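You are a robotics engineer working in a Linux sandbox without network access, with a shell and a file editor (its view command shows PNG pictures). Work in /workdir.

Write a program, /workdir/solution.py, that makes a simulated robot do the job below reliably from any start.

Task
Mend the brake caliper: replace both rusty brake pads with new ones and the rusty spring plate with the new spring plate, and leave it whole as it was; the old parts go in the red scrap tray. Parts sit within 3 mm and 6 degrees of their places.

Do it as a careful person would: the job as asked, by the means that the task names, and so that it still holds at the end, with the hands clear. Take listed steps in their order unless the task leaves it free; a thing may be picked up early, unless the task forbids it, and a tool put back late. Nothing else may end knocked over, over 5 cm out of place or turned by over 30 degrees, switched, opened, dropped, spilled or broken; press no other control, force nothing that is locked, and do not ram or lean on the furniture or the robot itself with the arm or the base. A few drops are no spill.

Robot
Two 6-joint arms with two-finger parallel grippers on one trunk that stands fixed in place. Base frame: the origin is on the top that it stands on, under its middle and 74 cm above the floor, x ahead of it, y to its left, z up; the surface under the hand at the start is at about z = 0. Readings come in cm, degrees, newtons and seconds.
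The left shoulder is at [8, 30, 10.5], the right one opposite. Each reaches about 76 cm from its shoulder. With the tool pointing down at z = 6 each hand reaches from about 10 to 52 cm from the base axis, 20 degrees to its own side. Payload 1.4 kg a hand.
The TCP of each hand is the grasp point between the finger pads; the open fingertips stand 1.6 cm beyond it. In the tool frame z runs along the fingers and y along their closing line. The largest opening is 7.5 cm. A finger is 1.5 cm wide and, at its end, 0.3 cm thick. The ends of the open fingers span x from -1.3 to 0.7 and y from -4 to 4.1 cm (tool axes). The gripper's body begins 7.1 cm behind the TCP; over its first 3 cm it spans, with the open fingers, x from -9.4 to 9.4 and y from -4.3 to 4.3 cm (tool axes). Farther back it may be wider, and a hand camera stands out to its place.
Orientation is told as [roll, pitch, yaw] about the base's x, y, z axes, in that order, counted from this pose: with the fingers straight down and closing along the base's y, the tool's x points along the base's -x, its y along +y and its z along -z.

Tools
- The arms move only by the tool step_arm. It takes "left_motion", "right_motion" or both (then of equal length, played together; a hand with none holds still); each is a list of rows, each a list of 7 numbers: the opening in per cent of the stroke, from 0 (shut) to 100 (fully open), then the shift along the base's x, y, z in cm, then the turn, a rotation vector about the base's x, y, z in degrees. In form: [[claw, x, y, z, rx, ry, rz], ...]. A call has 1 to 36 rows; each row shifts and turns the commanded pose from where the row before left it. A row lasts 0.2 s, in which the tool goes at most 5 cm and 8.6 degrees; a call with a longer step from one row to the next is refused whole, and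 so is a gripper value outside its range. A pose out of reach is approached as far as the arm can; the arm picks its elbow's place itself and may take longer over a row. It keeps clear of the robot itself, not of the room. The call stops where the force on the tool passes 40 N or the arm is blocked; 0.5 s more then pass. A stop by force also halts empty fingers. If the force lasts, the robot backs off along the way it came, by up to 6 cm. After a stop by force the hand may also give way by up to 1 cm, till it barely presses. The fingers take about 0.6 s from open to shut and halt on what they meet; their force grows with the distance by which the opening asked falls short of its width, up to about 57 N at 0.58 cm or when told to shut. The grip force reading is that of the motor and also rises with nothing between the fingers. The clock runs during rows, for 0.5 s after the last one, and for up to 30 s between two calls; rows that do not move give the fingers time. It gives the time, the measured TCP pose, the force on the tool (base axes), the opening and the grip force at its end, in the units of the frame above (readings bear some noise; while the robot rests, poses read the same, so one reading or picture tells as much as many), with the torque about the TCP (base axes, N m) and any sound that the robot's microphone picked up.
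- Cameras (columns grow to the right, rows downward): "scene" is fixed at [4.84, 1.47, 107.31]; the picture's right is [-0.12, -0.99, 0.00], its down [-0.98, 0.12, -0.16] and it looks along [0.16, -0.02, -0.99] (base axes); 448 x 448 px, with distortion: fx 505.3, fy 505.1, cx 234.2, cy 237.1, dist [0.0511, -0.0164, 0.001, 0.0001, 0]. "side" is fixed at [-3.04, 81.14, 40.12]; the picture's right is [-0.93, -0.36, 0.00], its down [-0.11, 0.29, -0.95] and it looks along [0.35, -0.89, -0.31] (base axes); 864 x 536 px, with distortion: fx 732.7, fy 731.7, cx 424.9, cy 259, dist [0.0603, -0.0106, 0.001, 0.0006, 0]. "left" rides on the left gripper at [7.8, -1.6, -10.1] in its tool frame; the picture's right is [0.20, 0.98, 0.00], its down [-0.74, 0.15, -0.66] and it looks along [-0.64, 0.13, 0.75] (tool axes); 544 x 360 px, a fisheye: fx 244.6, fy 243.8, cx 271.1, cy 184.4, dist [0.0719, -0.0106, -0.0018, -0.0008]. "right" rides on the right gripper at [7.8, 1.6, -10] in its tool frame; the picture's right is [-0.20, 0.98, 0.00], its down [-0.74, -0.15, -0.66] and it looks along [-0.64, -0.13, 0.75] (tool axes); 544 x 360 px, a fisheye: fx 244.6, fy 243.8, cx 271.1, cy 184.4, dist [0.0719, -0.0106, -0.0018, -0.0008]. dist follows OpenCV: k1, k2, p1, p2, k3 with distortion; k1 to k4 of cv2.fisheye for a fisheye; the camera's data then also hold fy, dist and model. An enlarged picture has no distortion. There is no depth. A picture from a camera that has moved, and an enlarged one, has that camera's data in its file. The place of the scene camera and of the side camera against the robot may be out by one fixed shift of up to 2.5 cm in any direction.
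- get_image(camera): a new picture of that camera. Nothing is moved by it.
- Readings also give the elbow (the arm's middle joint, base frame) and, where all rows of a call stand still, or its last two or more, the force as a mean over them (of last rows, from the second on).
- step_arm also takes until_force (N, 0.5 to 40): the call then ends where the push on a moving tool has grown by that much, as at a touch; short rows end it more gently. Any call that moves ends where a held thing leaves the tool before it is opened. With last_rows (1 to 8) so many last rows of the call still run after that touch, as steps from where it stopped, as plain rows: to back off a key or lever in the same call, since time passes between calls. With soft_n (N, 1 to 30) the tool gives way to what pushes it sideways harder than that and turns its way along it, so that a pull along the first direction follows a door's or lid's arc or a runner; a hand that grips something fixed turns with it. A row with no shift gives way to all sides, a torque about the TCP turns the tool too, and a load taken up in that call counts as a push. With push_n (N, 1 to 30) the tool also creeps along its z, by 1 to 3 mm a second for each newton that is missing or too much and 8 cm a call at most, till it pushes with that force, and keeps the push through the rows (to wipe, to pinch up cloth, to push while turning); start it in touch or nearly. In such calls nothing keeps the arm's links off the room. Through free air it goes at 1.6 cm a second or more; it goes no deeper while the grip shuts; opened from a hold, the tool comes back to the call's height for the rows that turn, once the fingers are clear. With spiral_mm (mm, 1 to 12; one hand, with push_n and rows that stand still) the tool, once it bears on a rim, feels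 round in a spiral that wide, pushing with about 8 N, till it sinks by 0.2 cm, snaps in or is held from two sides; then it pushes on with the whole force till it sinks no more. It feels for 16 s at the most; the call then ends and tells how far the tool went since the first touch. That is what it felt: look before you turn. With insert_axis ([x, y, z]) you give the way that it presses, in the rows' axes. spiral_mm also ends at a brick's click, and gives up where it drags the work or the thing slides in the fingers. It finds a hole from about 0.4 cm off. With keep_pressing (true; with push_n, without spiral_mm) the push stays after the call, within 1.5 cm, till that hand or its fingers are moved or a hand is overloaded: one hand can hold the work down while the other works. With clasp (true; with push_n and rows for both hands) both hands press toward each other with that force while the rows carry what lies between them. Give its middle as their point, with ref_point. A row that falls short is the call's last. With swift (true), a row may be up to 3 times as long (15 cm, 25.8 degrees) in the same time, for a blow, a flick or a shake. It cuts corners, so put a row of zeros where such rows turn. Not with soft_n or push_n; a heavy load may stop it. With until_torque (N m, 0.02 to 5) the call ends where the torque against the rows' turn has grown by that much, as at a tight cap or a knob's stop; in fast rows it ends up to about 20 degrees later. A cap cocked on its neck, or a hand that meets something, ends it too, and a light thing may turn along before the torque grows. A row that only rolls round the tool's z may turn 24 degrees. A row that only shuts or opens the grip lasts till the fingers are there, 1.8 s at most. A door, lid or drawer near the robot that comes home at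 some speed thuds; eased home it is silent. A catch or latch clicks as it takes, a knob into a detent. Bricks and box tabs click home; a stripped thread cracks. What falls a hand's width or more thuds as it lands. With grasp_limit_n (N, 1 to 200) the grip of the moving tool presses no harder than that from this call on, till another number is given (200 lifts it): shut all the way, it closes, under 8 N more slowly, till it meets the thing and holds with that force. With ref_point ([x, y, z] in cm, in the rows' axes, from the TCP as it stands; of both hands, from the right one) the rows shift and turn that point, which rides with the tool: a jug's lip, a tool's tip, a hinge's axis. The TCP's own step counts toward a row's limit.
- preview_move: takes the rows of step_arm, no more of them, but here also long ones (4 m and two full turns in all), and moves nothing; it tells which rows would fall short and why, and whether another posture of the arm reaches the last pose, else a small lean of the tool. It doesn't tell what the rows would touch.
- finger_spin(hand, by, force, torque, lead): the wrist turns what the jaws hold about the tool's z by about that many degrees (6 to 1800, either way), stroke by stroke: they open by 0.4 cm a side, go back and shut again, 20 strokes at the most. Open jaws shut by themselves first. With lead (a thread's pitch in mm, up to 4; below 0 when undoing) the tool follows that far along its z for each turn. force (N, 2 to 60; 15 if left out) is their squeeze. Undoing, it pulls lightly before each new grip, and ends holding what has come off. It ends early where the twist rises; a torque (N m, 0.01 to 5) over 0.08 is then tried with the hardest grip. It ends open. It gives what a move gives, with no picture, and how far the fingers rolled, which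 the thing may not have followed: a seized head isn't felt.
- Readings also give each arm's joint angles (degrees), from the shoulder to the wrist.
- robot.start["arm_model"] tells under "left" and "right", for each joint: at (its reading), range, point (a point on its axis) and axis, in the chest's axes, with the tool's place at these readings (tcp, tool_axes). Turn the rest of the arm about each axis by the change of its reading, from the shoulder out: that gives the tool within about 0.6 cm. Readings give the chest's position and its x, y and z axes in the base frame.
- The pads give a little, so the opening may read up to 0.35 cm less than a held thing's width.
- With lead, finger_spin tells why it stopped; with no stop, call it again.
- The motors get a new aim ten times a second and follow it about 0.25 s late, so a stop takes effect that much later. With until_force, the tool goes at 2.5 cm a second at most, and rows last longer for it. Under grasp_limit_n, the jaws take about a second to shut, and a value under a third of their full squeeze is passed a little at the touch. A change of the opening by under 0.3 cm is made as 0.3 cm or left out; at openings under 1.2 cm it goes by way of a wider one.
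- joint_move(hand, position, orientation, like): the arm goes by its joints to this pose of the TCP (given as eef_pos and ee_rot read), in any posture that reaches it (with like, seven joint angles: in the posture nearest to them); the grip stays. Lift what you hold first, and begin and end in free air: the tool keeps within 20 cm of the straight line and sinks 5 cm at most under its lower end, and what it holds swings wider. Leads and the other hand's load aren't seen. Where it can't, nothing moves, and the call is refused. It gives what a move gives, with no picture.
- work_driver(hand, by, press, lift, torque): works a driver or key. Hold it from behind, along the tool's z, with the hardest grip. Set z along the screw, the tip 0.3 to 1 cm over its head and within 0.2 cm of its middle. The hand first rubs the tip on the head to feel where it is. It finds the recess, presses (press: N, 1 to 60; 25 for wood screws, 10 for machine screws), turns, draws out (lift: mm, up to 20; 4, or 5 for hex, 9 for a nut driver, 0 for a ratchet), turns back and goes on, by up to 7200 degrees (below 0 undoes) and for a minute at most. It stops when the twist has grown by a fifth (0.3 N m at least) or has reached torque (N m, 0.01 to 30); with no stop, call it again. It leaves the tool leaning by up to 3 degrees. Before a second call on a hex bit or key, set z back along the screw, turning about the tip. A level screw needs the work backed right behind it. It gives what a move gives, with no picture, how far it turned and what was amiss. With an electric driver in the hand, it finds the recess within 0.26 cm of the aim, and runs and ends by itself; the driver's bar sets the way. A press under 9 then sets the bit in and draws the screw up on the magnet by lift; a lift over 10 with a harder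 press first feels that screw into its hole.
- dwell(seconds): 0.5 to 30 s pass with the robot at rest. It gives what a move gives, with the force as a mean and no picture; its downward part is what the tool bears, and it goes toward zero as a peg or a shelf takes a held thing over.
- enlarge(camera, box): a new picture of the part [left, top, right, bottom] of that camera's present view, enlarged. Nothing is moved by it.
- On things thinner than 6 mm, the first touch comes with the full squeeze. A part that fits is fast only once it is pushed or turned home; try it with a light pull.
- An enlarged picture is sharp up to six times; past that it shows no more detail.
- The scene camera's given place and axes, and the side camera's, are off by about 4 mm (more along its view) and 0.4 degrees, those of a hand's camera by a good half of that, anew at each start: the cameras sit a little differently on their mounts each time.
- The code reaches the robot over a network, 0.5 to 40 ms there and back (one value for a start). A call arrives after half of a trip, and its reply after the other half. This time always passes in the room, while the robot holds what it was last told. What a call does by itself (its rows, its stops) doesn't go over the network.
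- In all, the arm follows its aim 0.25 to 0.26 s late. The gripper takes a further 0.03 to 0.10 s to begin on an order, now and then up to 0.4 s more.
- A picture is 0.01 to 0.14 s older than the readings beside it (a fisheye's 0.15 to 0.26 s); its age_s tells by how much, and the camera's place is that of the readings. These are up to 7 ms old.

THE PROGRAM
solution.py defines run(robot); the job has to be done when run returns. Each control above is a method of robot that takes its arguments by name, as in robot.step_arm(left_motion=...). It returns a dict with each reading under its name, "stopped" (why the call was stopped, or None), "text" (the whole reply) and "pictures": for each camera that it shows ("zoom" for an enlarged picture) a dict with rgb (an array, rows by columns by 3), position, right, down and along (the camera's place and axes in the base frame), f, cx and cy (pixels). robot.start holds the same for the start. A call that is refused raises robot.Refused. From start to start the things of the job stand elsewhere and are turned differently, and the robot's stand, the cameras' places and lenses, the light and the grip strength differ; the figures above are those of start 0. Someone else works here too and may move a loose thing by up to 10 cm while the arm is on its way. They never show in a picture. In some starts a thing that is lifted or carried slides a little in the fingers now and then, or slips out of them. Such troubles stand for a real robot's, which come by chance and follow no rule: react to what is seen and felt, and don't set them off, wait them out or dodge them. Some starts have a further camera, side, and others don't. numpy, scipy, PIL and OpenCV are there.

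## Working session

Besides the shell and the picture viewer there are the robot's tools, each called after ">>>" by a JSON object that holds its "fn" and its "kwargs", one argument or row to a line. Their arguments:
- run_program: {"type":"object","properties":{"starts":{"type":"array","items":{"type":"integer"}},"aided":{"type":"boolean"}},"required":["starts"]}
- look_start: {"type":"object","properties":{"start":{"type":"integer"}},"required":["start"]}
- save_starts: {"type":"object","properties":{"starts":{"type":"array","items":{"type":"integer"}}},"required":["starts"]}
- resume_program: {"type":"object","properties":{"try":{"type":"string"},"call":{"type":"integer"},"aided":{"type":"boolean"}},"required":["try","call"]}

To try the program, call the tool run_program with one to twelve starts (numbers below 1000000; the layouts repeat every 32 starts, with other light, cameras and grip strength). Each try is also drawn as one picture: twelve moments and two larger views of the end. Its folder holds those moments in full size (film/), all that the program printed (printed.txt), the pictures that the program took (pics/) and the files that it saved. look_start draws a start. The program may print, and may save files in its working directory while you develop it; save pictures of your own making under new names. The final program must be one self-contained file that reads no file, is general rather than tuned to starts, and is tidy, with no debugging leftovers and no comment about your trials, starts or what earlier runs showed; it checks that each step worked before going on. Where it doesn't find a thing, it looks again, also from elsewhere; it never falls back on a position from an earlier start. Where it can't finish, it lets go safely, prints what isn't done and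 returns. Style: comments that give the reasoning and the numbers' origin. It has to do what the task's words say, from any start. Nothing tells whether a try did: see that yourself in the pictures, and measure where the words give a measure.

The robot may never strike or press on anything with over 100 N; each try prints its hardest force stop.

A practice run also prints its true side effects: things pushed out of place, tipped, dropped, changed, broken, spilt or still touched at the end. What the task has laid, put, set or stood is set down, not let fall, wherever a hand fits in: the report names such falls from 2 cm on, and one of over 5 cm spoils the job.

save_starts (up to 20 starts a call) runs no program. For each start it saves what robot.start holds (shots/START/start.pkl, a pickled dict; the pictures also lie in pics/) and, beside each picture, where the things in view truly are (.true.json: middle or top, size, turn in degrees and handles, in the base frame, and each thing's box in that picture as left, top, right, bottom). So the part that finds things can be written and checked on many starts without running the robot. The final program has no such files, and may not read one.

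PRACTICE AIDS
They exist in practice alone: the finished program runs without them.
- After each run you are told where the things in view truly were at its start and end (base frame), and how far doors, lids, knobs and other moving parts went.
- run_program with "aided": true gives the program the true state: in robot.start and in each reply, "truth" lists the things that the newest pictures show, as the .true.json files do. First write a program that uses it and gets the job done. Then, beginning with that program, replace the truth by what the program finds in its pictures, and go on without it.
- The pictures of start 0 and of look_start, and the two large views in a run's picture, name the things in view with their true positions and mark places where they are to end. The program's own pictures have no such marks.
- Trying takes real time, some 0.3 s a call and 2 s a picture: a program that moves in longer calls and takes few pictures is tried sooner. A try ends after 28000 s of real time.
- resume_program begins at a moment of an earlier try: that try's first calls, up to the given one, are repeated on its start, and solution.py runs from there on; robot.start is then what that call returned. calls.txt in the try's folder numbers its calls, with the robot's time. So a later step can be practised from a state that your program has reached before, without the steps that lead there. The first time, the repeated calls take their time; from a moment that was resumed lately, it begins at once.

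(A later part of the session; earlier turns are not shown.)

```bash
cd /workdir && ls && ls runs && wc -l src/*.py && cat dev/mk.sh && cat dev/dbg.py
```

```text
__pycache__
dev
pics
runs
shots
solution.py
src
start0
020_start5
020_start9
021_start5
021_start9
022_start5
022_start9
023_start37
023_start41
024_start64
024_start67
024_start73
024_start80
025_start100
025_start102
025_start104
025_start106
025_start111
025_start113
025_start115
025_start118
025_start124
025_start96
025_start97
025_start98
026_start129
026_start131
026_start136
026_start138
026_start140
026_start142
026_start145
026_start148
026_start150
026_start152
026_start155
026_start158
027_start28
027_start30
027_start5
027_start9
028_start14
028_start15
028_start20
028_start22
028_start28
028_start3
028_start30
028_start5
029_start15
029_start20
029_start22
029_start3
029_start30
029_start5
030_start167
030_start171
030_start173
030_start176
030_start178
030_start179
030_start181
030_start183
030_start185
030_start186
030_start189
030_start191
    96 src/a_geom.py
   110 src/b_cam.py
   113 src/c_shape.py
    93 src/d_parts.py
   154 src/d_things.py
   149 src/e_track.py
    66 src/f_chain.py
   217 src/g_arm.py
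   175 src/h_plan.py
    77 src/i_find.py
   163 src/i_hunt.py
   260 src/i_sight.py
   182 src/j_hand.py
   367 src/k_job.py
  2222 total
#!/bin/bash
cd /workdir; cat "$@" > solution.py; python3 -m py_compile solution.py


# ---- development only: overlays of all fits, and a log
import os, pickle, time, sys, traceback
from PIL import Image
np.set_printoptions(precision=2,suppress=True,linewidth=200)
DBG=dict(n=0,calls=0,job=None,f=None,who=('','',0),pics=True,t0=time.time())
_NAMES={id(globals()[n]):n for n in 'CALIPER HOLDER TRAY PIN OLD_PAD NEW_PAD OLD_SPRING NEW_SPRING PALM'.split()}
_NAMES.update({id(FINGERS[0]):'FINGERS[0]',id(FINGERS[1]):'FINGERS[1]'})
def log(*a):
    with open('log.txt','a') as f: print(*a,file=f)
def overlay(pic,shape,T,others=(),name='',img=None,col=(0,255,0)):
    e=Edges(pic,shape,inv(pic.T)@T,[(s,inv(pic.T)@M) for s,M in others],1200)
    im=pic.rgb.copy() if img is None else img
    for u in e.uv: im[int(round(u[1])),int(round(u[0]))]=col
    return im
def packpic(pic):
    p=dict(pic.__dict__); p['_features']={}; p['rgb']=cv2.imencode('.jpg',pic.rgb,[1,97])[1]; return p
def savefit(pic,shape,f,others,guess=None,tag='f',name=None,**kw):
    DBG['n']+=1; name=name or _NAMES.get(id(shape),"x"); n=f'{tag}{DBG["n"]:03d}_{name}'
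    im=overlay(pic,shape,f.T,others) if f else pic.rgb.copy()
    if f: cv2.putText(im,f'{n} {f.score:.2f} {f.count}',(4,14),0,.5,(255,0,255),1)
    Image.fromarray(im).save(n+'.jpg',quality=85)
    pickle.dump(dict(pic=packpic(pic),shape=name,T=f and f.T,guess=guess,others=[(_NAMES.get(id(s)),M) for s,M in others],**kw),open(n+'.pkl','wb'))
    return n
_fit=Eyes.fit
def fit(self,pic,thing,slack,prior,guess=None):
    f=_fit(self,pic,thing,slack,prior,guess); g=thing.T if guess is None else guess
    if pic is DBG.get('lastfit') and f.score<=DBG['best']+.005: return f
    DBG['lastfit'],DBG['best']=pic,f.score
    n=savefit(pic,thing.shape,f,self.around(thing),g,slack=slack,prior=prior,tool=self.arm.T,width=self.arm.width)
    log(' ',n,sys._getframe(1).f_code.co_name,'%.2f'%f.score,f.count,gap(np.eye(4),inv(g)@f.T)); return f
Eyes.fit=fit
_sweep=sweep
def sweep(pic,shape,rests,turns,spot,others,slack,prior):
    t=time.time(); f=_sweep(pic,shape,rests,turns,spot,others,slack,prior); L=sys._getframe(1).f_locals
    if 'thing' not in L: return f
    n=savefit(pic,shape,f,others,tag='f',name=_NAMES[id(L['thing'].shape)],spot=spot,slack=slack,prior=prior)
    log(' ',n,'SWEEP',getattr(L['camera'],'name','hand'),np.array(spot),*(('%.2f'%f.score,f.count,f.T[:3,3],'yaw %.0f tilt %.0f'%(yaw_of(f.T),tilt_of(f.T))) if f else ()),'%.1fs'%(time.time()-t)); return f
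_TopView=TopView.__init__
def _tv(self,pic,height,known):
    _TopView(self,pic,height,known)
    if pic is not DBG.get('last'):
        DBG['last']=pic; n=savefit(pic,None,None,known,name='view'); log(' ',n)
TopView.__init__=_tv
_bn=TopView.bareness
def _bareness(self,size):
    r=_bn(self,size); L=sys._getframe(1).f_locals
    if 'fit' in L: log('     bareness %.2f'%r[cell_of(L['thing'].middle())])
    return r
TopView.bareness=_bareness
_take=Arm.take
def take(self,reply):
    _take(self,reply)
    if reply is self.robot.start: return
    for l in reply.get('text','').split('\n'):
        k=l.split(':')[0]
        if not (k.startswith(('left_','right_','left joints','right joints','clock','chest','picture')) or not l.strip()) and 'camera' not in l: log('   >>',l[:260])
Arm.take=take
_play=Arm.play
def play(self,path,rest=0,effort=np.zeros(6)):
    k=1+(sys._getframe(1).f_code.co_name=='sail'); who,who2,F=sys._getframe(k).f_code.co_name,sys._getframe(k+1).f_code.co_name,sys._getframe(k).f_locals.get('force')
    try: _play(self,path,rest,effort)
    finally:
        j=DBG['job']
        if j is not None and self is j.arm and j.caliper.T is not None:
            C=j.caliper.T; R=C[:3,:3]; d=gap(self.real.forward(path[-1]),self.T); ex=''
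            if who=='bear': ex='F %.1f'%norm(F)
            p=apply(inv(C),(self.T@j.plan.grip if j.plan.held else self.T)[:3,3])
            log('   ',who2[:9].ljust(9),who[:6].ljust(6),'H' if j.plan.held else 'T',p,'e',d[:3]@R,np.round(d[3:]@R,1),'f',np.round(self.force@R),'w',self.width,ex,'#%d'%DBG['calls'])
Arm.play=play
_learn=Arm.learn
def learn(self,pic,fit,m):
    ok=_learn(self,pic,fit,m)
    if not ok: log('  REJECTED')
    return ok
Arm.learn=learn
def _trouble(self,*a):
    Exception.__init__(self,*a); m='TROUBLE %s @%s #%d'%(a[0],','.join(x.name for x in traceback.extract_stack()[-5:-1]),DBG['calls']); log(m)
Trouble.__init__=_trouble
def _wrap(name):
    f=getattr(Job,name)
    def g(self,*a,**k):
        if name=='calibrate': DBG['job']=self
        log('=====',name,*[getattr(x,'name','') for x in a],'#%d'%DBG['calls'],'%.0fs'%(time.time()-DBG['t0']))
        r=f(self,*a,**k)
        if name in('seek','calibrate','relocate'): log('  ->',[(t.name,t.T[:3,3].round(1).tolist(),round(yaw_of(t.T))) for t in (a or [self.caliper]) if t.T is not None],[s.shift[:3,3].round(1).tolist() for s in self.stands])
        return r
    setattr(Job,name,g)
for _n in 'calibrate seek remove_pin scrap fit_pad fit_spring fit_pin withdraw relocate lay_down pick stand_back'.split(): _wrap(_n)
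class _Counted:
    def __init__(s,r): s.r=r; s.start=r.start; s.Refused=r.Refused
    def __getattr__(s,n):
        f=getattr(s.r,n)
        def g(**k):
            DBG['calls']+=1; r=f(**k)
            if r.get('truth'): DBG['truth']=r['truth']
            return r
        return g
_run=run
def run(robot): DBG['t0']=time.time(); _run(_Counted(robot))
_persist=Job.persist
def persist(self,step,part,*a):
    try: dump_state(self,'state_%03d.pkl'%DBG['calls'])
    except Exception as e: log('no state',repr(e))
    return _persist(self,step,part,*a)
Job.persist=persist

_sh=Eyes.sight_held
def sight_held(self):
    g=self.plan.grip@np.eye(4); _sh(self); P=move(z=1.)
    log('  grip change',gap(np.eye(4),inv(P)@self.plan.grip@inv(g)@P) if not np.allclose(g,self.plan.grip) else 'NOT SEEN')
Eyes.sight_held=sight_held
def truth_of(part):
    t=DBG.get('truth') or []; t=t['things'] if isinstance(t,dict) else t
    n={'pin':'pad pin','rusty pad':'rusty brake pad','new pad':'new blue brake pad'}.get(part.name,part.name)
    return [(x['centre'],x.get('yaw'),x.get('tilt')) for x in t if x['name']==n and 'centre' in x]
_looks=Eyes.looks
def looks(self,part,spot,close):
    t=time.time(); L=_looks(self,part,spot,close); DBG['n']+=1; n='L%03d_%s'%(DBG['n'],_NAMES[id(part.shape)]); DBG['L']=n,L; DBG['ag']=[]
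    pickle.dump(dict(pics=[(packpic(l.pic),[(_NAMES.get(id(s)),M) for s,M in l.known]) for l in L],spot=spot,close=close,part=part.name,T=part.T,seat=self.seat(part),truth=truth_of(part)),open(n+'.pkl','wb'))
    if L and not close: Image.fromarray(np.hstack([l.pic.rgb for l in L])).save(n+'.jpg',quality=80)
    log(' ',n,'close' if close else 'wide',spot,len(L),'truth',truth_of(part)); return L
Eyes.looks=looks
_best=Hunt.best
def best(self,spot,likely):
    t=time.time(); s,T2=_best(self,spot,likely); L,shape=self.looks,self.part.shape
    im=np.hstack([overlay(l.pic,shape,T2,l.known) for l in L]); cv2.putText(im,'%s %.2f'%(DBG['L'][0],s),(4,16),0,.6,(255,0,255),1); Image.fromarray(im).save(DBG['L'][0]+'.jpg',quality=85)
    d=unit([spot[:2].tolist()+[2]-l.pic.T[:3,3] if 0 else np.r_[spot[:2],2]-l.pic.T[:3,3] for l in L])
    log('     agree %.2f'%s,apply(T2,shape.middle),'up',T2[2,:3],'apart %.2f'%cdist(d,d).max(),'%.0fs'%(time.time()-t))
    return s,T2
Hunt.best=best
_hh=Hand.handhold
def handhold(self,part,wanted):
    t=time.time()
    try: T,g=_hh(self,part,wanted)
    except Trouble: dump_state(self,'noroom_%03d.pkl'%DBG['calls']); raise
    G=T@g.T
    log('  hold','wanted' if any(g is w for w in wanted) else 'makeshift',g.thickness,'tip',apply(g.T,(0,0,TIP)),'dir',g.T[:3,2],'world dir',G[:3,2],'x',G[:3,0],'%.0fs'%(time.time()-t)); return T,g
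Hand.handhold=handhold
```

```bash
cd /workdir && cat src/a_geom.py src/b_cam.py src/c_shape.py src/d_parts.py src/d_things.py
```

```text
import collections
import contextlib
import copy
import itertools

import cv2
import numpy as np
from scipy import ndimage
from scipy.spatial import ConvexHull
from scipy.spatial.distance import cdist
from scipy.spatial.transform import Rotation


# ---------------------------------------------------------------------------
# Poses (4 x 4 matrices; cm and degrees)
# ---------------------------------------------------------------------------

DOWN = np.diag([-1.0, 1.0, -1.0])  # the tool's axes at roll = pitch = yaw = 0
CHANCE = np.random.default_rng(0)


def rot(v):
    """The matrix of a rotation vector."""
    return cv2.Rodrigues(np.radians(np.asarray(v, float)))[0]


def rvec(R):
    """The rotation vector of a matrix."""
    return np.degrees(Rotation.from_matrix(R[:3, :3]).as_rotvec())


def pose(p=(0, 0, 0), R=None):
    T = np.eye(4)
    T[:3, 3] = p
    if R is not None:
        T[:3, :3] = R
    return T


def move(x=0.0, y=0.0, z=0.0):
    return pose((x, y, z))


def turn(x=0.0, y=0.0, z=0.0):
    return pose(R=rot((x, y, z)))


def flat(x, y, yaw, z=0.0):
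    return pose((x, y, z), rot((0, 0, yaw)))


def inv(T):
    return pose(-T[:3, :3].T @ T[:3, 3], T[:3, :3].T)


def apply(T, P):
    return np.asarray(P, float) @ T[:3, :3].T + T[:3, 3]


def yaw_of(T):
    return np.degrees(np.arctan2(T[1, 0] - T[0, 1], T[0, 0] + T[1, 1]))


def norm(v):
    return float(np.linalg.norm(v))


def unit(v):
    v = np.asarray(v, float)
    return v / (np.linalg.norm(v, axis=-1, keepdims=True) + 1e-12)


def square(M):
    """The rotation nearest to a matrix of rounded axes."""
    u, _, v = np.linalg.svd(np.asarray(M, float))
    return u @ v


def gap(A, B):
    """Shift and turn (in the frame that both are given in) from pose A to pose B."""
    return np.r_[B[:3, 3] - A[:3, 3], rvec(B[:3, :3] @ A[:3, :3].T)]


def nudge(T, d):
    """Pose T after the shift and turn d, the inverse of gap."""
    return pose(T[:3, 3] + d[:3], rot(d[3:]) @ T[:3, :3])


def twist(d):
    return pose(d[:3], rot(d[3:]))


def tilt_of(T):
    return np.degrees(np.arccos(np.clip(T[2, 2], -1, 1)))


# ---------------------------------------------------------------------------
# Pictures
# ---------------------------------------------------------------------------

class Picture:
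    """A picture with its lens model; T is the camera's pose (x right, y down, z along)."""

    def __init__(self, data):
        self.rgb = np.ascontiguousarray(data["rgb"][..., :3])
        self.h, self.w = self.rgb.shape[:2]
        self.T = pose(data["position"], square(np.array([data["right"], data["down"], data["along"]]).T))
        self.f = np.array([data["f"], data.get("fy", data["f"])], float)
        self.c = np.array([data["cx"], data["cy"]], float)
        self.model = data.get("model")
        self.k = np.array(data.get("dist", [0] * 5), float)
        self._features = {}

    def _fisheye(self, t):
        t2, k = np.minimum(t * t, 2.5), self.k
        return 1 + t2 * (k[0] + t2 * (k[1] + t2 * (k[2] + t2 * k[3])))

    def pixels(self, X):
        """Where points, given in the camera's frame, appear."""
        if self.model == "fisheye":
            r = np.hypot(X[..., 0], X[..., 1]) + 1e-9
            t = np.arctan2(r, X[..., 2])
            return X[..., :2] * (t * self._fisheye(t) / r)[..., None] * self.f + self.c
        u = X[..., :2] / np.maximum(X[..., 2:], 1e-3)
        if self.model:
            k, x, y = self.k, u[..., :1], u[..., 1:]
            r2 = np.minimum(x * x + y * y, 1.5)
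            skew = np.concatenate([2 * k[2] * x * y + k[3] * (r2 + 2 * x * x),
                                   k[2] * (r2 + 2 * y * y) + 2 * k[3] * x * y], -1)
            u = u * (1 + r2 * (k[0] + r2 * (k[1] + r2 * k[4]))) + np.clip(skew, -0.02, 0.02)
        return u * self.f + self.c

    def project(self, P):
        return self.pixels(apply(inv(self.T), P))

    def rays(self, uv):
        """The unit directions, in the camera's frame, in which pixels look."""
        d = (np.asarray(uv, float) - self.c) / self.f
        if self.model == "fisheye":
            r = np.linalg.norm(d, axis=-1, keepdims=True) + 1e-9
            t = r
            for _ in range(7):
                t = r / self._fisheye(t)
            return np.concatenate([d / r * np.sin(t), np.cos(t)], -1)
        u, one = d, np.ones_like(d[..., :1])
        for _ in range(5 if self.model else 0):
            u = u + d - (self.pixels(np.concatenate([u, one], -1)) - self.c) / self.f
        return unit(np.concatenate([u, one], -1))

    def on_level(self, uv, z):
        """Where the pixels' rays meet the level plane at height z."""
        d = self.rays(uv) @ self.T[:3, :3].T
        return self.T[:3, 3] + d * (z - self.T[2, 3]) / np.minimum(d[..., 2:], -1e-3)

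    def inside(self, uv, border=3):
        ok = (uv[..., 0] > border) & (uv[..., 0] < self.w - 1 - border)
        ok &= (uv[..., 1] > border) & (uv[..., 1] < self.h - 1 - border)
        if self.model == "fisheye":  # the image circle ends just inside the picture's width
            ok &= np.linalg.norm(uv - self.c, axis=-1) < 0.48 * self.w
        return ok

    def features(self, blur):
        """Lightness, yellowness and redness; the last two hardly change with the light."""
        if blur not in self._features:
            rgb = cv2.GaussianBlur(self.rgb.astype(np.float32), (0, 0), blur)
            self._features[blur] = tint(rgb)
        return self._features[blur]


def tint(rgb):
    r, g, b = rgb[..., 0], rgb[..., 1], rgb[..., 2]
    mean = (r + g + b) / 3 + 20  # the 20 keeps the grain of dark parts down
    return np.stack([np.log(mean), (0.5 * (r + g) - b) / mean, (r - g) / mean], -1).astype(np.float32)


def sample(image, uv):
    """Bilinear lookup at an array (n, m, 2) of pixels."""
    uv = np.asarray(uv, np.float32)
    return cv2.remap(image, uv[..., 0], uv[..., 1], cv2.INTER_LINEAR, borderMode=cv2.BORDER_REPLICATE)


def shoot(robot, camera, lens, T, points):
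    """A new picture from a camera at pose T; given points, only the part of it around them, enlarged."""
    if points is None:
        return Picture(robot.get_image(camera=camera)["pictures"][camera])
    uv, size = lens.pixels(apply(inv(T), points)), np.array([lens.w, lens.h])
    low, high = np.clip(uv.min(0), 0, size), np.clip(uv.max(0), 0, size)
    side = np.clip((high - low).max() + 20, 100, 300)  # beyond six times, enlarging shows no more
    corner = np.clip((low + high - side) / 2, 0, size - side)
    box = [int(v) for v in (*corner, *(corner + side))]
    return Picture(robot.enlarge(camera=camera, box=box)["pictures"]["zoom"])


class Stand:
    """A camera that is fixed in the room; shift is by how much its place is off, once that is known."""

    def __init__(self, robot, name):
        self.robot, self.name, self.lens = robot, name, Picture(robot.start["pictures"][name])
        self.shift, self.aligned = np.eye(4), False

    def picture(self, points=None):
        pic = shoot(self.robot, self.name, self.lens, self.shift @ self.lens.T, points)
        pic.T = self.shift @ pic.T
        return pic


# ---------------------------------------------------------------------------
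# Shapes: unions of convex solids
# ---------------------------------------------------------------------------

# The materials and their typical colours; GREY is the bench and the robot.
GREY, YELLOW, NAVY, BLUE, RUST, BLACK, STEEL, WOOD, RED = range(9)
TINTS = tint(np.array([(120, 120, 120), (180, 130, 25), (50, 70, 115), (25, 85, 190), (125, 72, 52),
                       (30, 30, 30), (180, 180, 180), (205, 165, 110), (170, 45, 45)], np.float32))


class Shape:
    def __init__(self, solids):
        self.solids = solids
        planes, first, ends, sides, material, corners = [], [], [], [], [], []
        for stuff, points in solids:
            hull = ConvexHull(points)
            eq = hull.equations
            same = (np.abs(eq[:, None] - eq[None]).max(-1) < 1e-5).argmax(1)
            kept, face = np.unique(same, return_inverse=True)
            for i, simplex in enumerate(hull.simplices):
                for k, j in enumerate(hull.neighbors[i]):
                    if i < j and face[i] != face[j]:
                        ends.append(np.delete(simplex, k) + len(corners))
                        sides.append((face[i] + len(planes), face[j] + len(planes)))
            first.append(len(planes))
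            planes.extend(eq[kept])
            material.extend([stuff] * len(kept))
            corners.extend(points)
        self.planes, self.first = np.array(planes, np.float32), np.array(first)
        self.ends, self.sides = np.array(ends, int).reshape(-1, 2), np.array(sides, int).reshape(-1, 2)
        self.material, self.corners = np.array(material), np.array(corners, float)
        self.solid = np.repeat(np.arange(len(first)), np.diff(np.r_[first, len(planes)]))
        self.low, self.high = self.corners.min(0), self.corners.max(0)
        self.middle = (self.low + self.high) / 2
        self.radius = np.linalg.norm(self.corners - self.middle, axis=1).max()

    def outline(self, spacing):
        """Points along all edges, one to a cube of that size; they stand for the shape in clearance tests."""
        a, b = self.corners[self.ends[:, 0]], self.corners[self.ends[:, 1]]
        lines = [np.linspace(p, q, int(2 * norm(q - p) / spacing) + 2) for p, q in zip(a, b)]
        P = np.vstack([self.corners, *lines])
        return P[np.unique(np.floor(P / spacing), axis=0, return_index=True)[1]]

    def skin(self, count):
        """Points strewn evenly over the outer faces, with their normals and materials."""
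        faces = [(points[simplex], plane[:3], stuff) for stuff, points in self.solids for hull in [ConvexHull(points)]
                 for simplex, plane in zip(hull.simplices, hull.equations)]
        corners, normals, stuff = map(np.array, zip(*faces))
        area = np.cumsum(np.linalg.norm(np.cross(corners[:, 1] - corners[:, 0], corners[:, 2] - corners[:, 0]), axis=1))
        k = np.searchsorted(area, (np.arange(count) + 0.5) * area[-1] / count)
        P = np.einsum("nc,ncx->nx", CHANCE.dirichlet((1, 1, 1), count), corners[k])
        outer = self.distance(P + 0.05 * normals[k]) > 0
        return P[outer], normals[k][outer], stuff[k][outer]

    def cast(self, origin, dirs):
        """Distance to the first hit (inf for none) and the plane hit, for rays in the shape's frame."""
        depth, plane = np.full(len(dirs), np.inf), np.zeros(len(dirs), int)
        to = self.middle - origin
        along = dirs @ to
        near = np.flatnonzero((to @ to - along ** 2 < self.radius ** 2) & (along > -self.radius))
        height = (self.planes[:, :3] @ origin + self.planes[:, 3]).astype(np.float32)
        for i in range(0, len(near), 2000):
            part = near[i:i + 2000]
            rate = self.planes[:, :3] @ dirs[part].T.astype(np.float32)
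            rate[np.abs(rate) < 1e-7] = 1e-7
            t = -height[:, None] / rate
            into = np.where(rate < 0, t, -np.inf)
            enter = np.maximum.reduceat(into, self.first)
            leave = np.minimum.reduceat(np.where(rate > 0, t, np.inf), self.first)
            enter[(enter > leave) | (enter < 0)] = np.inf
            solid = enter.argmin(0)
            depth[part] = enter.min(0)
            plane[part] = np.where(self.solid[:, None] == solid, into, -np.inf).argmax(0)
        return depth, plane

    def distance(self, P):
        """A lower bound of the points' distance from the shape; negative inside it."""
        height = self.planes[:, :3] @ P.T + self.planes[:, 3:]
        return np.maximum.reduceat(height, self.first).min(0)


def block(stuff, x, y, z):
    return [(stuff, np.array([(a, b, c) for a in x for b in y for c in z], float))]


def plate(stuff, x, profile):
    """A convex profile of (y, z) points, drawn out along x."""
    return [(stuff, np.array([(a, b, c) for a in x for b, c in profile], float))]


def bevelled(stuff, x, y, z, bevel):
    """A block with its upper edges cut off."""
    top = block(stuff, (x[0] + bevel, x[1] - bevel), (y[0] + bevel, y[1] - bevel), z[1:])[0][1]
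    return [(stuff, np.vstack([block(stuff, x, y, (z[0], z[1] - bevel))[0][1], top]))]


def turned(stuff, rings, y, z, n=20):
    """A body of revolution about a line along x; rings are (x, radius)."""
    a = np.arange(n) * 2 * np.pi / n
    return [(stuff, np.vstack([np.c_[np.full(n, x), y + r * np.cos(a), z + r * np.sin(a)] for x, r in rings]))]


def mirrored(solids, *axes):
    for axis in axes:
        flip = np.where(np.arange(3) == axis, -1, 1)
        solids = solids + [(stuff, points * flip) for stuff, points in solids]
    return solids


def placed(solids, T):
    return [(stuff, apply(T, points)) for stuff, points in solids]


# ---------------------------------------------------------------------------
# The things of the job. Their sizes were measured in close-up pictures.
# The caliper's frame has its origin on the bench under its middle, x along the
# pins toward their heads, y along the pads and z up.
# ---------------------------------------------------------------------------

WALL_IN, WALL_OUT, WALL_TOP = 2.63, 4.0, 9.4  # the two walls that carry the pins
WINDOW, BRIDGE_TOP = 5.08, 9.0                # the bridges join the walls at y = +-WINDOW
DISC_TOP = 6.6
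PAD_HEIGHT, PAD_PLATE, PAD_TAB = 8.8, 0.5, 2.4
HANDLE_HEIGHT, HANDLE_WIDTH = 3.4, 1.6        # the bow on the spring plate
SHAFT, HEAD, HEAD_RADIUS = 8.5, 2.2, 0.63     # a pin
TRAY_FLOOR, TRAY_RIM, TRAY_INSIDE = 0.4, 3.5, (10.2, 11.2)

# Where the parts sit in the caliper, and the new pads in their holder.
PAD_SEATS = [turn(z=a) @ move(2.57, 0, 2.8) for a in (0, 180)]
SPRING_SEAT = move(z=7.2)
PIN_SEATS = [move(WALL_OUT, y, 8.48) for y in (-3.8, 3.8)]
HOLDER_SEATS = [turn(z=a) @ move(3.56, 0, 0.4) for a in (0, 180)]


def caliper_solids():
    x = (WALL_IN, WALL_OUT)
    quarter = plate(YELLOW, x, [(2.9, 1), (5.2, 1), (7.2, 4), (7.2, 8.4), (6.2, WALL_TOP), (3.3, WALL_TOP), (2.9, 9)])
    quarter += plate(YELLOW, x, [(1.8, 1), (2.9, 1), (2.9, 6.3), (1.8, 4.8)])
    quarter += turned(YELLOW, [(WALL_OUT, 2.0), (5.45, 2.0), (6.1, 1.6)], 3.9, 4.1)
    quarter += turned(BLACK, [(WALL_OUT, 0.68), (4.45, 0.68)], 6.3, 6.6, 6)
    quarter += block(YELLOW, (1.08, WALL_IN), (WINDOW, 6.4), (1, 6.8))
    bridge = plate(YELLOW, (-WALL_IN, WALL_IN), [(WINDOW, 6.8), (7.2, 6.8), (7.2, 8.4), (6.6, BRIDGE_TOP),
                                                 (WINDOW + 0.3, BRIDGE_TOP), (WINDOW, BRIDGE_TOP - 0.3)])
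    return (bevelled(NAVY, (-8.5, 8.5), (-8.8, 8.8), (0, 1), 0.2) + mirrored(quarter, 0, 1) + mirrored(bridge, 1)
            + mirrored(block(YELLOW, x, (-1.8, 1.8), (1, 4.8)), 0) + block(GREY, (-1, 1), (-8, 8), (1, DISC_TOP)))


def pad_solids(stuff):
    """The origin is at the foot of the plate's back; the lining faces -x."""
    x, top = (-PAD_PLATE, 0), PAD_HEIGHT
    half = plate(stuff, x, [(1.2, 5.2), (1.8, 5.2), (1.2, 6)])
    half += plate(stuff, x, [(2.8, 5.2), (4.8, 5.2), (4.8, 6.2), (4.4, 6.6), (3.2, 6.6), (2.8, 6.2)])
    tab = plate(stuff, x, [(-1.2, 5.2), (1.2, 5.2), (1.2, top - 0.5), (0.7, top), (-0.7, top), (-1.2, top - 0.5)])
    return (block(stuff, x, (-5, 5), (0, 5.2)) + tab + mirrored(half, 1)
            + bevelled(GREY, (-1.5, -PAD_PLATE), (-4.7, 4.7), (0, 4.4), 0.13))


def spring_solids(stuff):
    """The origin is under the handle; the wings, which the pins hold down, lie along y."""
    half = block(stuff, (-1.95, 1.95), (0.78, 1.6), (0, 0.14))
    half += plate(stuff, (-0.9, 0.9), [(1.6, 0), (1.46, 0.14), (2.0, 0.88), (2.05, 0.74)])
    half += block(stuff, (-0.9, 0.9), (2.0, 4.9), (0.74, 0.88))
    half += block(stuff, (-0.9, 0.9), (0.66, HANDLE_WIDTH / 2), (0, HANDLE_HEIGHT))
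    return block(stuff, (-0.9, 0.9), (-0.66, 0.66), (HANDLE_HEIGHT - 0.14, HANDLE_HEIGHT)) + mirrored(half, 1)


def pin_solids():
    """The origin is on the axis where the head begins; the shaft points along -x."""
    return (turned(BLACK, [(0, HEAD_RADIUS), (HEAD - 0.2, HEAD_RADIUS), (HEAD, HEAD_RADIUS - 0.2)], 0, 0)
            + turned(STEEL, [(0, 0.24), (0.45 - SHAFT, 0.24), (-SHAFT, 0.04)], 0, 0))


def holder_solids():
    y = (-5.6, 5.6)
    return (block(WOOD, (-5, 5), y, (0, 0.4)) + block(WOOD, (-1.95, 1.95), y, (0.4, 2.35))
            + mirrored(block(WOOD, (3.7, 5), y, (0.4, 2.35)), 0))


def tray_solids():
    (a, b), z = TRAY_INSIDE, (0, TRAY_RIM)
    return (block(RED, (-a, a), (-b, b), (0, TRAY_FLOOR)) + mirrored(block(RED, (a, 11), (-12, 12), z), 0)
            + mirrored(block(RED, (-a, a), (b, 12), z), 1))


def finger_solids():
    """In the tool's frame, shut: a blade that flares away from the camera. Rows are z, x from, x to, thickness."""
    cuts = [(1.6, -0.45, 0.7, 0.25), (0.3, -1.55, 0.8, 0.5), (-3.8, -5, 1.15, 2.2), (-5.3, -9.2, 1.5, 2.3)]
    rings = [[(x, y, z) for x in (x0, x1) for y in (0, thick)] for z, x0, x1, thick in cuts]
    return [(GREY, np.array(a + b, float)) for a, b in zip(rings, rings[1:])]


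def palm_solids():
    """The rest of the hand: rail, housing, motor and the camera on its bracket."""
    return (block(GREY, (-9.4, 1.9), (-5.5, 5.5), (-7.1, -5.2)) + block(GREY, (-9.4, 1.9), (-4.3, 4.3), (-10.1, -7.1))
            + block(GREY, (-8, -0.4), (-3.8, 3.8), (-19, -10.1)))


CALIPER, HOLDER, TRAY, PIN = map(Shape, (caliper_solids(), holder_solids(), tray_solids(), pin_solids()))
OLD_PAD, NEW_PAD = Shape(pad_solids(RUST)), Shape(pad_solids(BLUE))
OLD_SPRING, NEW_SPRING = Shape(spring_solids(RUST)), Shape(spring_solids(STEEL))
HEADS = Shape(sum((placed(pin_solids()[:1], T) for T in PIN_SEATS), []))
FINGERS = [Shape(mirrored(finger_solids(), 1)[k:k + 3]) for k in (0, 3)]
PALM = Shape(palm_solids())
CAMERA = Shape(block(GREY, (0, 9.6), (-2.9, 2.9), (-13, -9.8)))


# ---------------------------------------------------------------------------
# How the things lie and how they are held
# ---------------------------------------------------------------------------

TIP = 1.6  # the fingertips stand this far beyond the TCP
STROKE = 7.5
UP = np.array([0.0, 0.0, 1.0])
# T is the tool's pose in the thing's frame; flaw ranks the hold among others, the firmest lowest;
# askew is the angle by which the thing is swung round as the fingers shut.
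Grasp = collections.namedtuple("Grasp", "T thickness opening flaw askew", defaults=[0.0, 0.0])


def tool(p, yaw, lean=0.0):
    """A tool pose: the hand camera looks along 'yaw', and the fingers lean that way."""
    return pose(p, rot((0, 0, yaw)) @ rot((0, -lean, 0)) @ DOWN)


def grasps(point, depth, yaws, leans, thickness, opening):
    """Grasps from above, with the fingertips 'depth' beyond a point of the thing."""
    return [Grasp(tool(point, yaw, lean) @ move(z=depth - TIP), thickness, opening) for lean in leans for yaw in yaws]


def pinches(points, axis, thickness, depths, flaw):
    """Grasps from all sides, with the fingers closing along an axis of the thing."""
    across = (turn(z=90), turn(), turn(x=90))[axis]
    return [Grasp(pose(point) @ across @ grasp.T, thickness, min(thickness + 1.6, STROKE), flaw - 0.3 * depth)
            for point in points for depth in depths
            for grasp in grasps((0, 0, 0), depth, (0, 180), range(0, 360, 15), thickness, None)]


def resting(shape, T, level=0.0):
    """Pose T, lifted or lowered until the shape touches that level."""
    return move(z=level - apply(T, shape.corners)[:, 2].min()) @ T


class Thing:
    """offset is its pose in its carrier, the thing that it sits in, or else on the bench; None while not known."""

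    rests = [np.eye(4)]               # how it can lie, the handiest way first
    twins = [np.eye(4), turn(z=180)]  # the turns that leave it as it was

    def __init__(self, name, shape, colour, carrier=None, offset=None, seat=None):
        self.name, self.shape, self.colour, self.points = name, shape, colour, shape.outline(0.7)
        self.carrier, self.offset, self.seat = carrier, offset, seat
        self.trail = collections.deque(maxlen=3)  # the last poses that it was taken from or lost at
        self.rests = [resting(shape, pose(-apply(T, shape.middle)) @ T) for T in self.rests]

    @property
    def T(self):
        if self.carrier is None:
            return self.offset
        return None if self.carrier.T is None else self.carrier.T @ self.offset

    def put(self, T, carrier=None):
        self.carrier, self.offset = carrier, T if carrier is None else inv(carrier.T) @ T

    def middle(self):
        return apply(self.T, self.shape.middle)

    def spans(self, P):
        """Whether points are within its outline on the bench."""
        return (np.abs(apply(inv(self.T), P)[..., :2]) < self.shape.high[:2]).all(-1)


class Part(Thing):
    """A thing that the hand takes.

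    weight (N) is from the arm's sag. way_out is its straight way from its seat. 'proper' grasps suit
    the caliper; 'makeshift' ones serve to move it from where no proper one can be had. lays are the
    ways to set it down: a resting pose, and a tip about its y from which it settles into that.
    """

    def shifts(self):
        """From its seat along its way out, about a centimetre apart."""
        return np.linspace(0 * UP, self.way_out, int(norm(self.way_out)) + 1)

    def lay(self, rest, tip):
        """Its pose as it is let go and as it comes to lie."""
        return resting(self.shape, self.rests[rest] @ turn(y=tip)), self.rests[rest]

    def settled(self, T, level):
        """Pose T, or the resting pose on that level if T is as near to one as a fit's error."""
        for rest, twin in itertools.product(self.rests, self.twins):
            M = flat(*apply(T, self.shape.middle)[:2], yaw_of(T @ inv(rest @ twin)), level) @ rest @ twin
            if norm(gap(M, T)[3:]) < 4 and abs(apply(T, self.shape.middle)[2] - apply(M, self.shape.middle)[2]) < 0.6:
                return M
        return T

    def alike(self, T, to):
        """Of the poses that look like T, the one that is turned most like 'to'."""
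        return max((T @ twin for twin in self.twins), key=lambda M: np.trace(to[:3, :3].T @ M[:3, :3]))


class Pad(Part):
    weight, way_out = 2.5, 7.4 * UP
    rests, twins = [np.eye(4), turn(y=-90), turn(y=90)], [np.eye(4)]
    lays = [(0, 0)] + [(rest, tip) for tip in (0, 38, -38, 46, -46) for rest in (1, 2)]
    # On the faces of the tab, down to the height of the ears.
    proper = grasps((-0.25, 0, 6.6), 0, (90, -90), (20, 25, 15, 30, 10), PAD_PLATE, 2.4)
    # On the tab's faces and edges, on an ear, on plate and lining, across the lining, and across it all.
    makeshift = (pinches([(-0.25, 0, 7.5)], 0, PAD_PLATE, (0.9,), 0)
                 + pinches([(-0.25, 0, 7.2)], 1, PAD_TAB, (0.9, 0.4, 0.15, -0.1), 0)
                 + pinches([(-0.25, y, 5.7) for y in (-3.8, 3.8)], 0, PAD_PLATE, (0.7,), 0.6)
                 + pinches([(-0.75, y, 2.2) for y in (-3.2, 0, 3.2)], 0, 1.5, (0.6,), 0.2)
                 + pinches([(-1.0, 0, 2.2)], 2, 4.4, (0.1,), 0.3)
                 + pinches([(-0.25, y, 3.3) for y in (-3.8, 3.8)], 2, 6.6, (0.6, 0.1), 0.8))


class Spring(Part):
    weight, way_out = 0.4, 2.4 * UP
    rests = [np.eye(4), turn(y=108), turn(x=148.4)]  # upright, on its side, on the handle and a wing's end
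    lays = [(rest, tip) for rest in (0, 1) for tip in (0, 15, -15, 30, -30)] + [(2, 0)]
    # On the handle. At a lean near 18 degrees the flared fingers have room between the pads' tabs.
    proper = grasps((0, 0, 1.9), 0, (0, 180), (18, 22, 14), HANDLE_WIDTH, 2.8)
    # On the handle's sides and edges, on a wing's edges, and from the handle's top to the plate.
    makeshift = (pinches([(0, 0, 2.4)], 1, HANDLE_WIDTH, (0.5, 0), 0) + pinches([(0, 0, 2.4)], 0, 1.8, (0.5, 0), 0.3)
                 + pinches([(0, 3.7, 0.8)], 0, 1.8, (0.5, 0.2), 0.7)
                 + pinches([(0, 0.6, HANDLE_HEIGHT / 2)], 2, HANDLE_HEIGHT, (0.5, 0), 1.2))


class Pin(Part):
    weight, way_out = 0.3, np.array([SHAFT, 0, 0])
    rests = [turn(y=-2.8)]  # on the rim of its head and the end of its shaft
    twins = [turn(x=roll) for roll in (0, 12, -12, 25, -25, 50, -50)]
    lays = [(0, tip) for tip in (0, 15, -15, 30, -30)]
    # On the head, with the shaft under the camera; the bench keeps the fingertips from going deeper.
    proper = grasps((1.4, 0, 0), 0.5, (0,), (7, 12), 2 * HEAD_RADIUS, 3.0)
    pulling = grasps((1.4, 0, 0), 0.9, (0,), (10, 15, 20), 2 * HEAD_RADIUS, 3.0)
    # On the head, on the shaft and, for narrow places, askew on the shaft.
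    makeshift = (pinches([(1.1, 0, 0)], 1, 2 * HEAD_RADIUS, (0.5, 0.25), 0)
                 + pinches([(x, 0, 0) for x in (-1.5, -4, -6.5)], 1, 0.48, (0.2,), 0.3)
                 + [Grasp(g.T @ turn(z=askew), 0.48, 2.0, 1 + abs(askew) / 40, askew) for askew in (20, -20, 40, -40)
                    for x in (-1.5, -4, -6.5) for g in grasps((x, 0, 0), 0.2, (0, 180), (0, 15, -15), 0.48, 2.0)])

    def alike(self, T, to):
        """It is round."""
        y = unit(np.cross(to[:3, 2], T[:3, 0]))
        return pose(T[:3, 3], np.c_[T[:3, 0], y, np.cross(T[:3, 0], y)])


class Bench:
    """The things of the job; those that sit in no other have yet to be found."""

    def __init__(self):
        self.caliper, self.tray = Thing("caliper", CALIPER, YELLOW), Thing("tray", TRAY, RED)
        self.holder = Thing("pad holder", HOLDER, BLUE)
        self.pins = [Pin("pin", PIN, STEEL, self.caliper, T, T) for T in PIN_SEATS]
        self.old = [Spring("rusty spring plate", OLD_SPRING, RUST, self.caliper, SPRING_SEAT, SPRING_SEAT)]
        self.old += [Pad("rusty pad", OLD_PAD, RUST, self.caliper, T, T) for T in PAD_SEATS]
        self.pads = [Pad("new pad", NEW_PAD, BLUE, self.holder, *Ts) for Ts in zip(HOLDER_SEATS, PAD_SEATS)]
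        self.spring = Spring("new spring plate", NEW_SPRING, STEEL, seat=SPRING_SEAT)
        self.things = [self.caliper, self.tray, self.holder, *self.pins, *self.old, *self.pads, self.spring]
```

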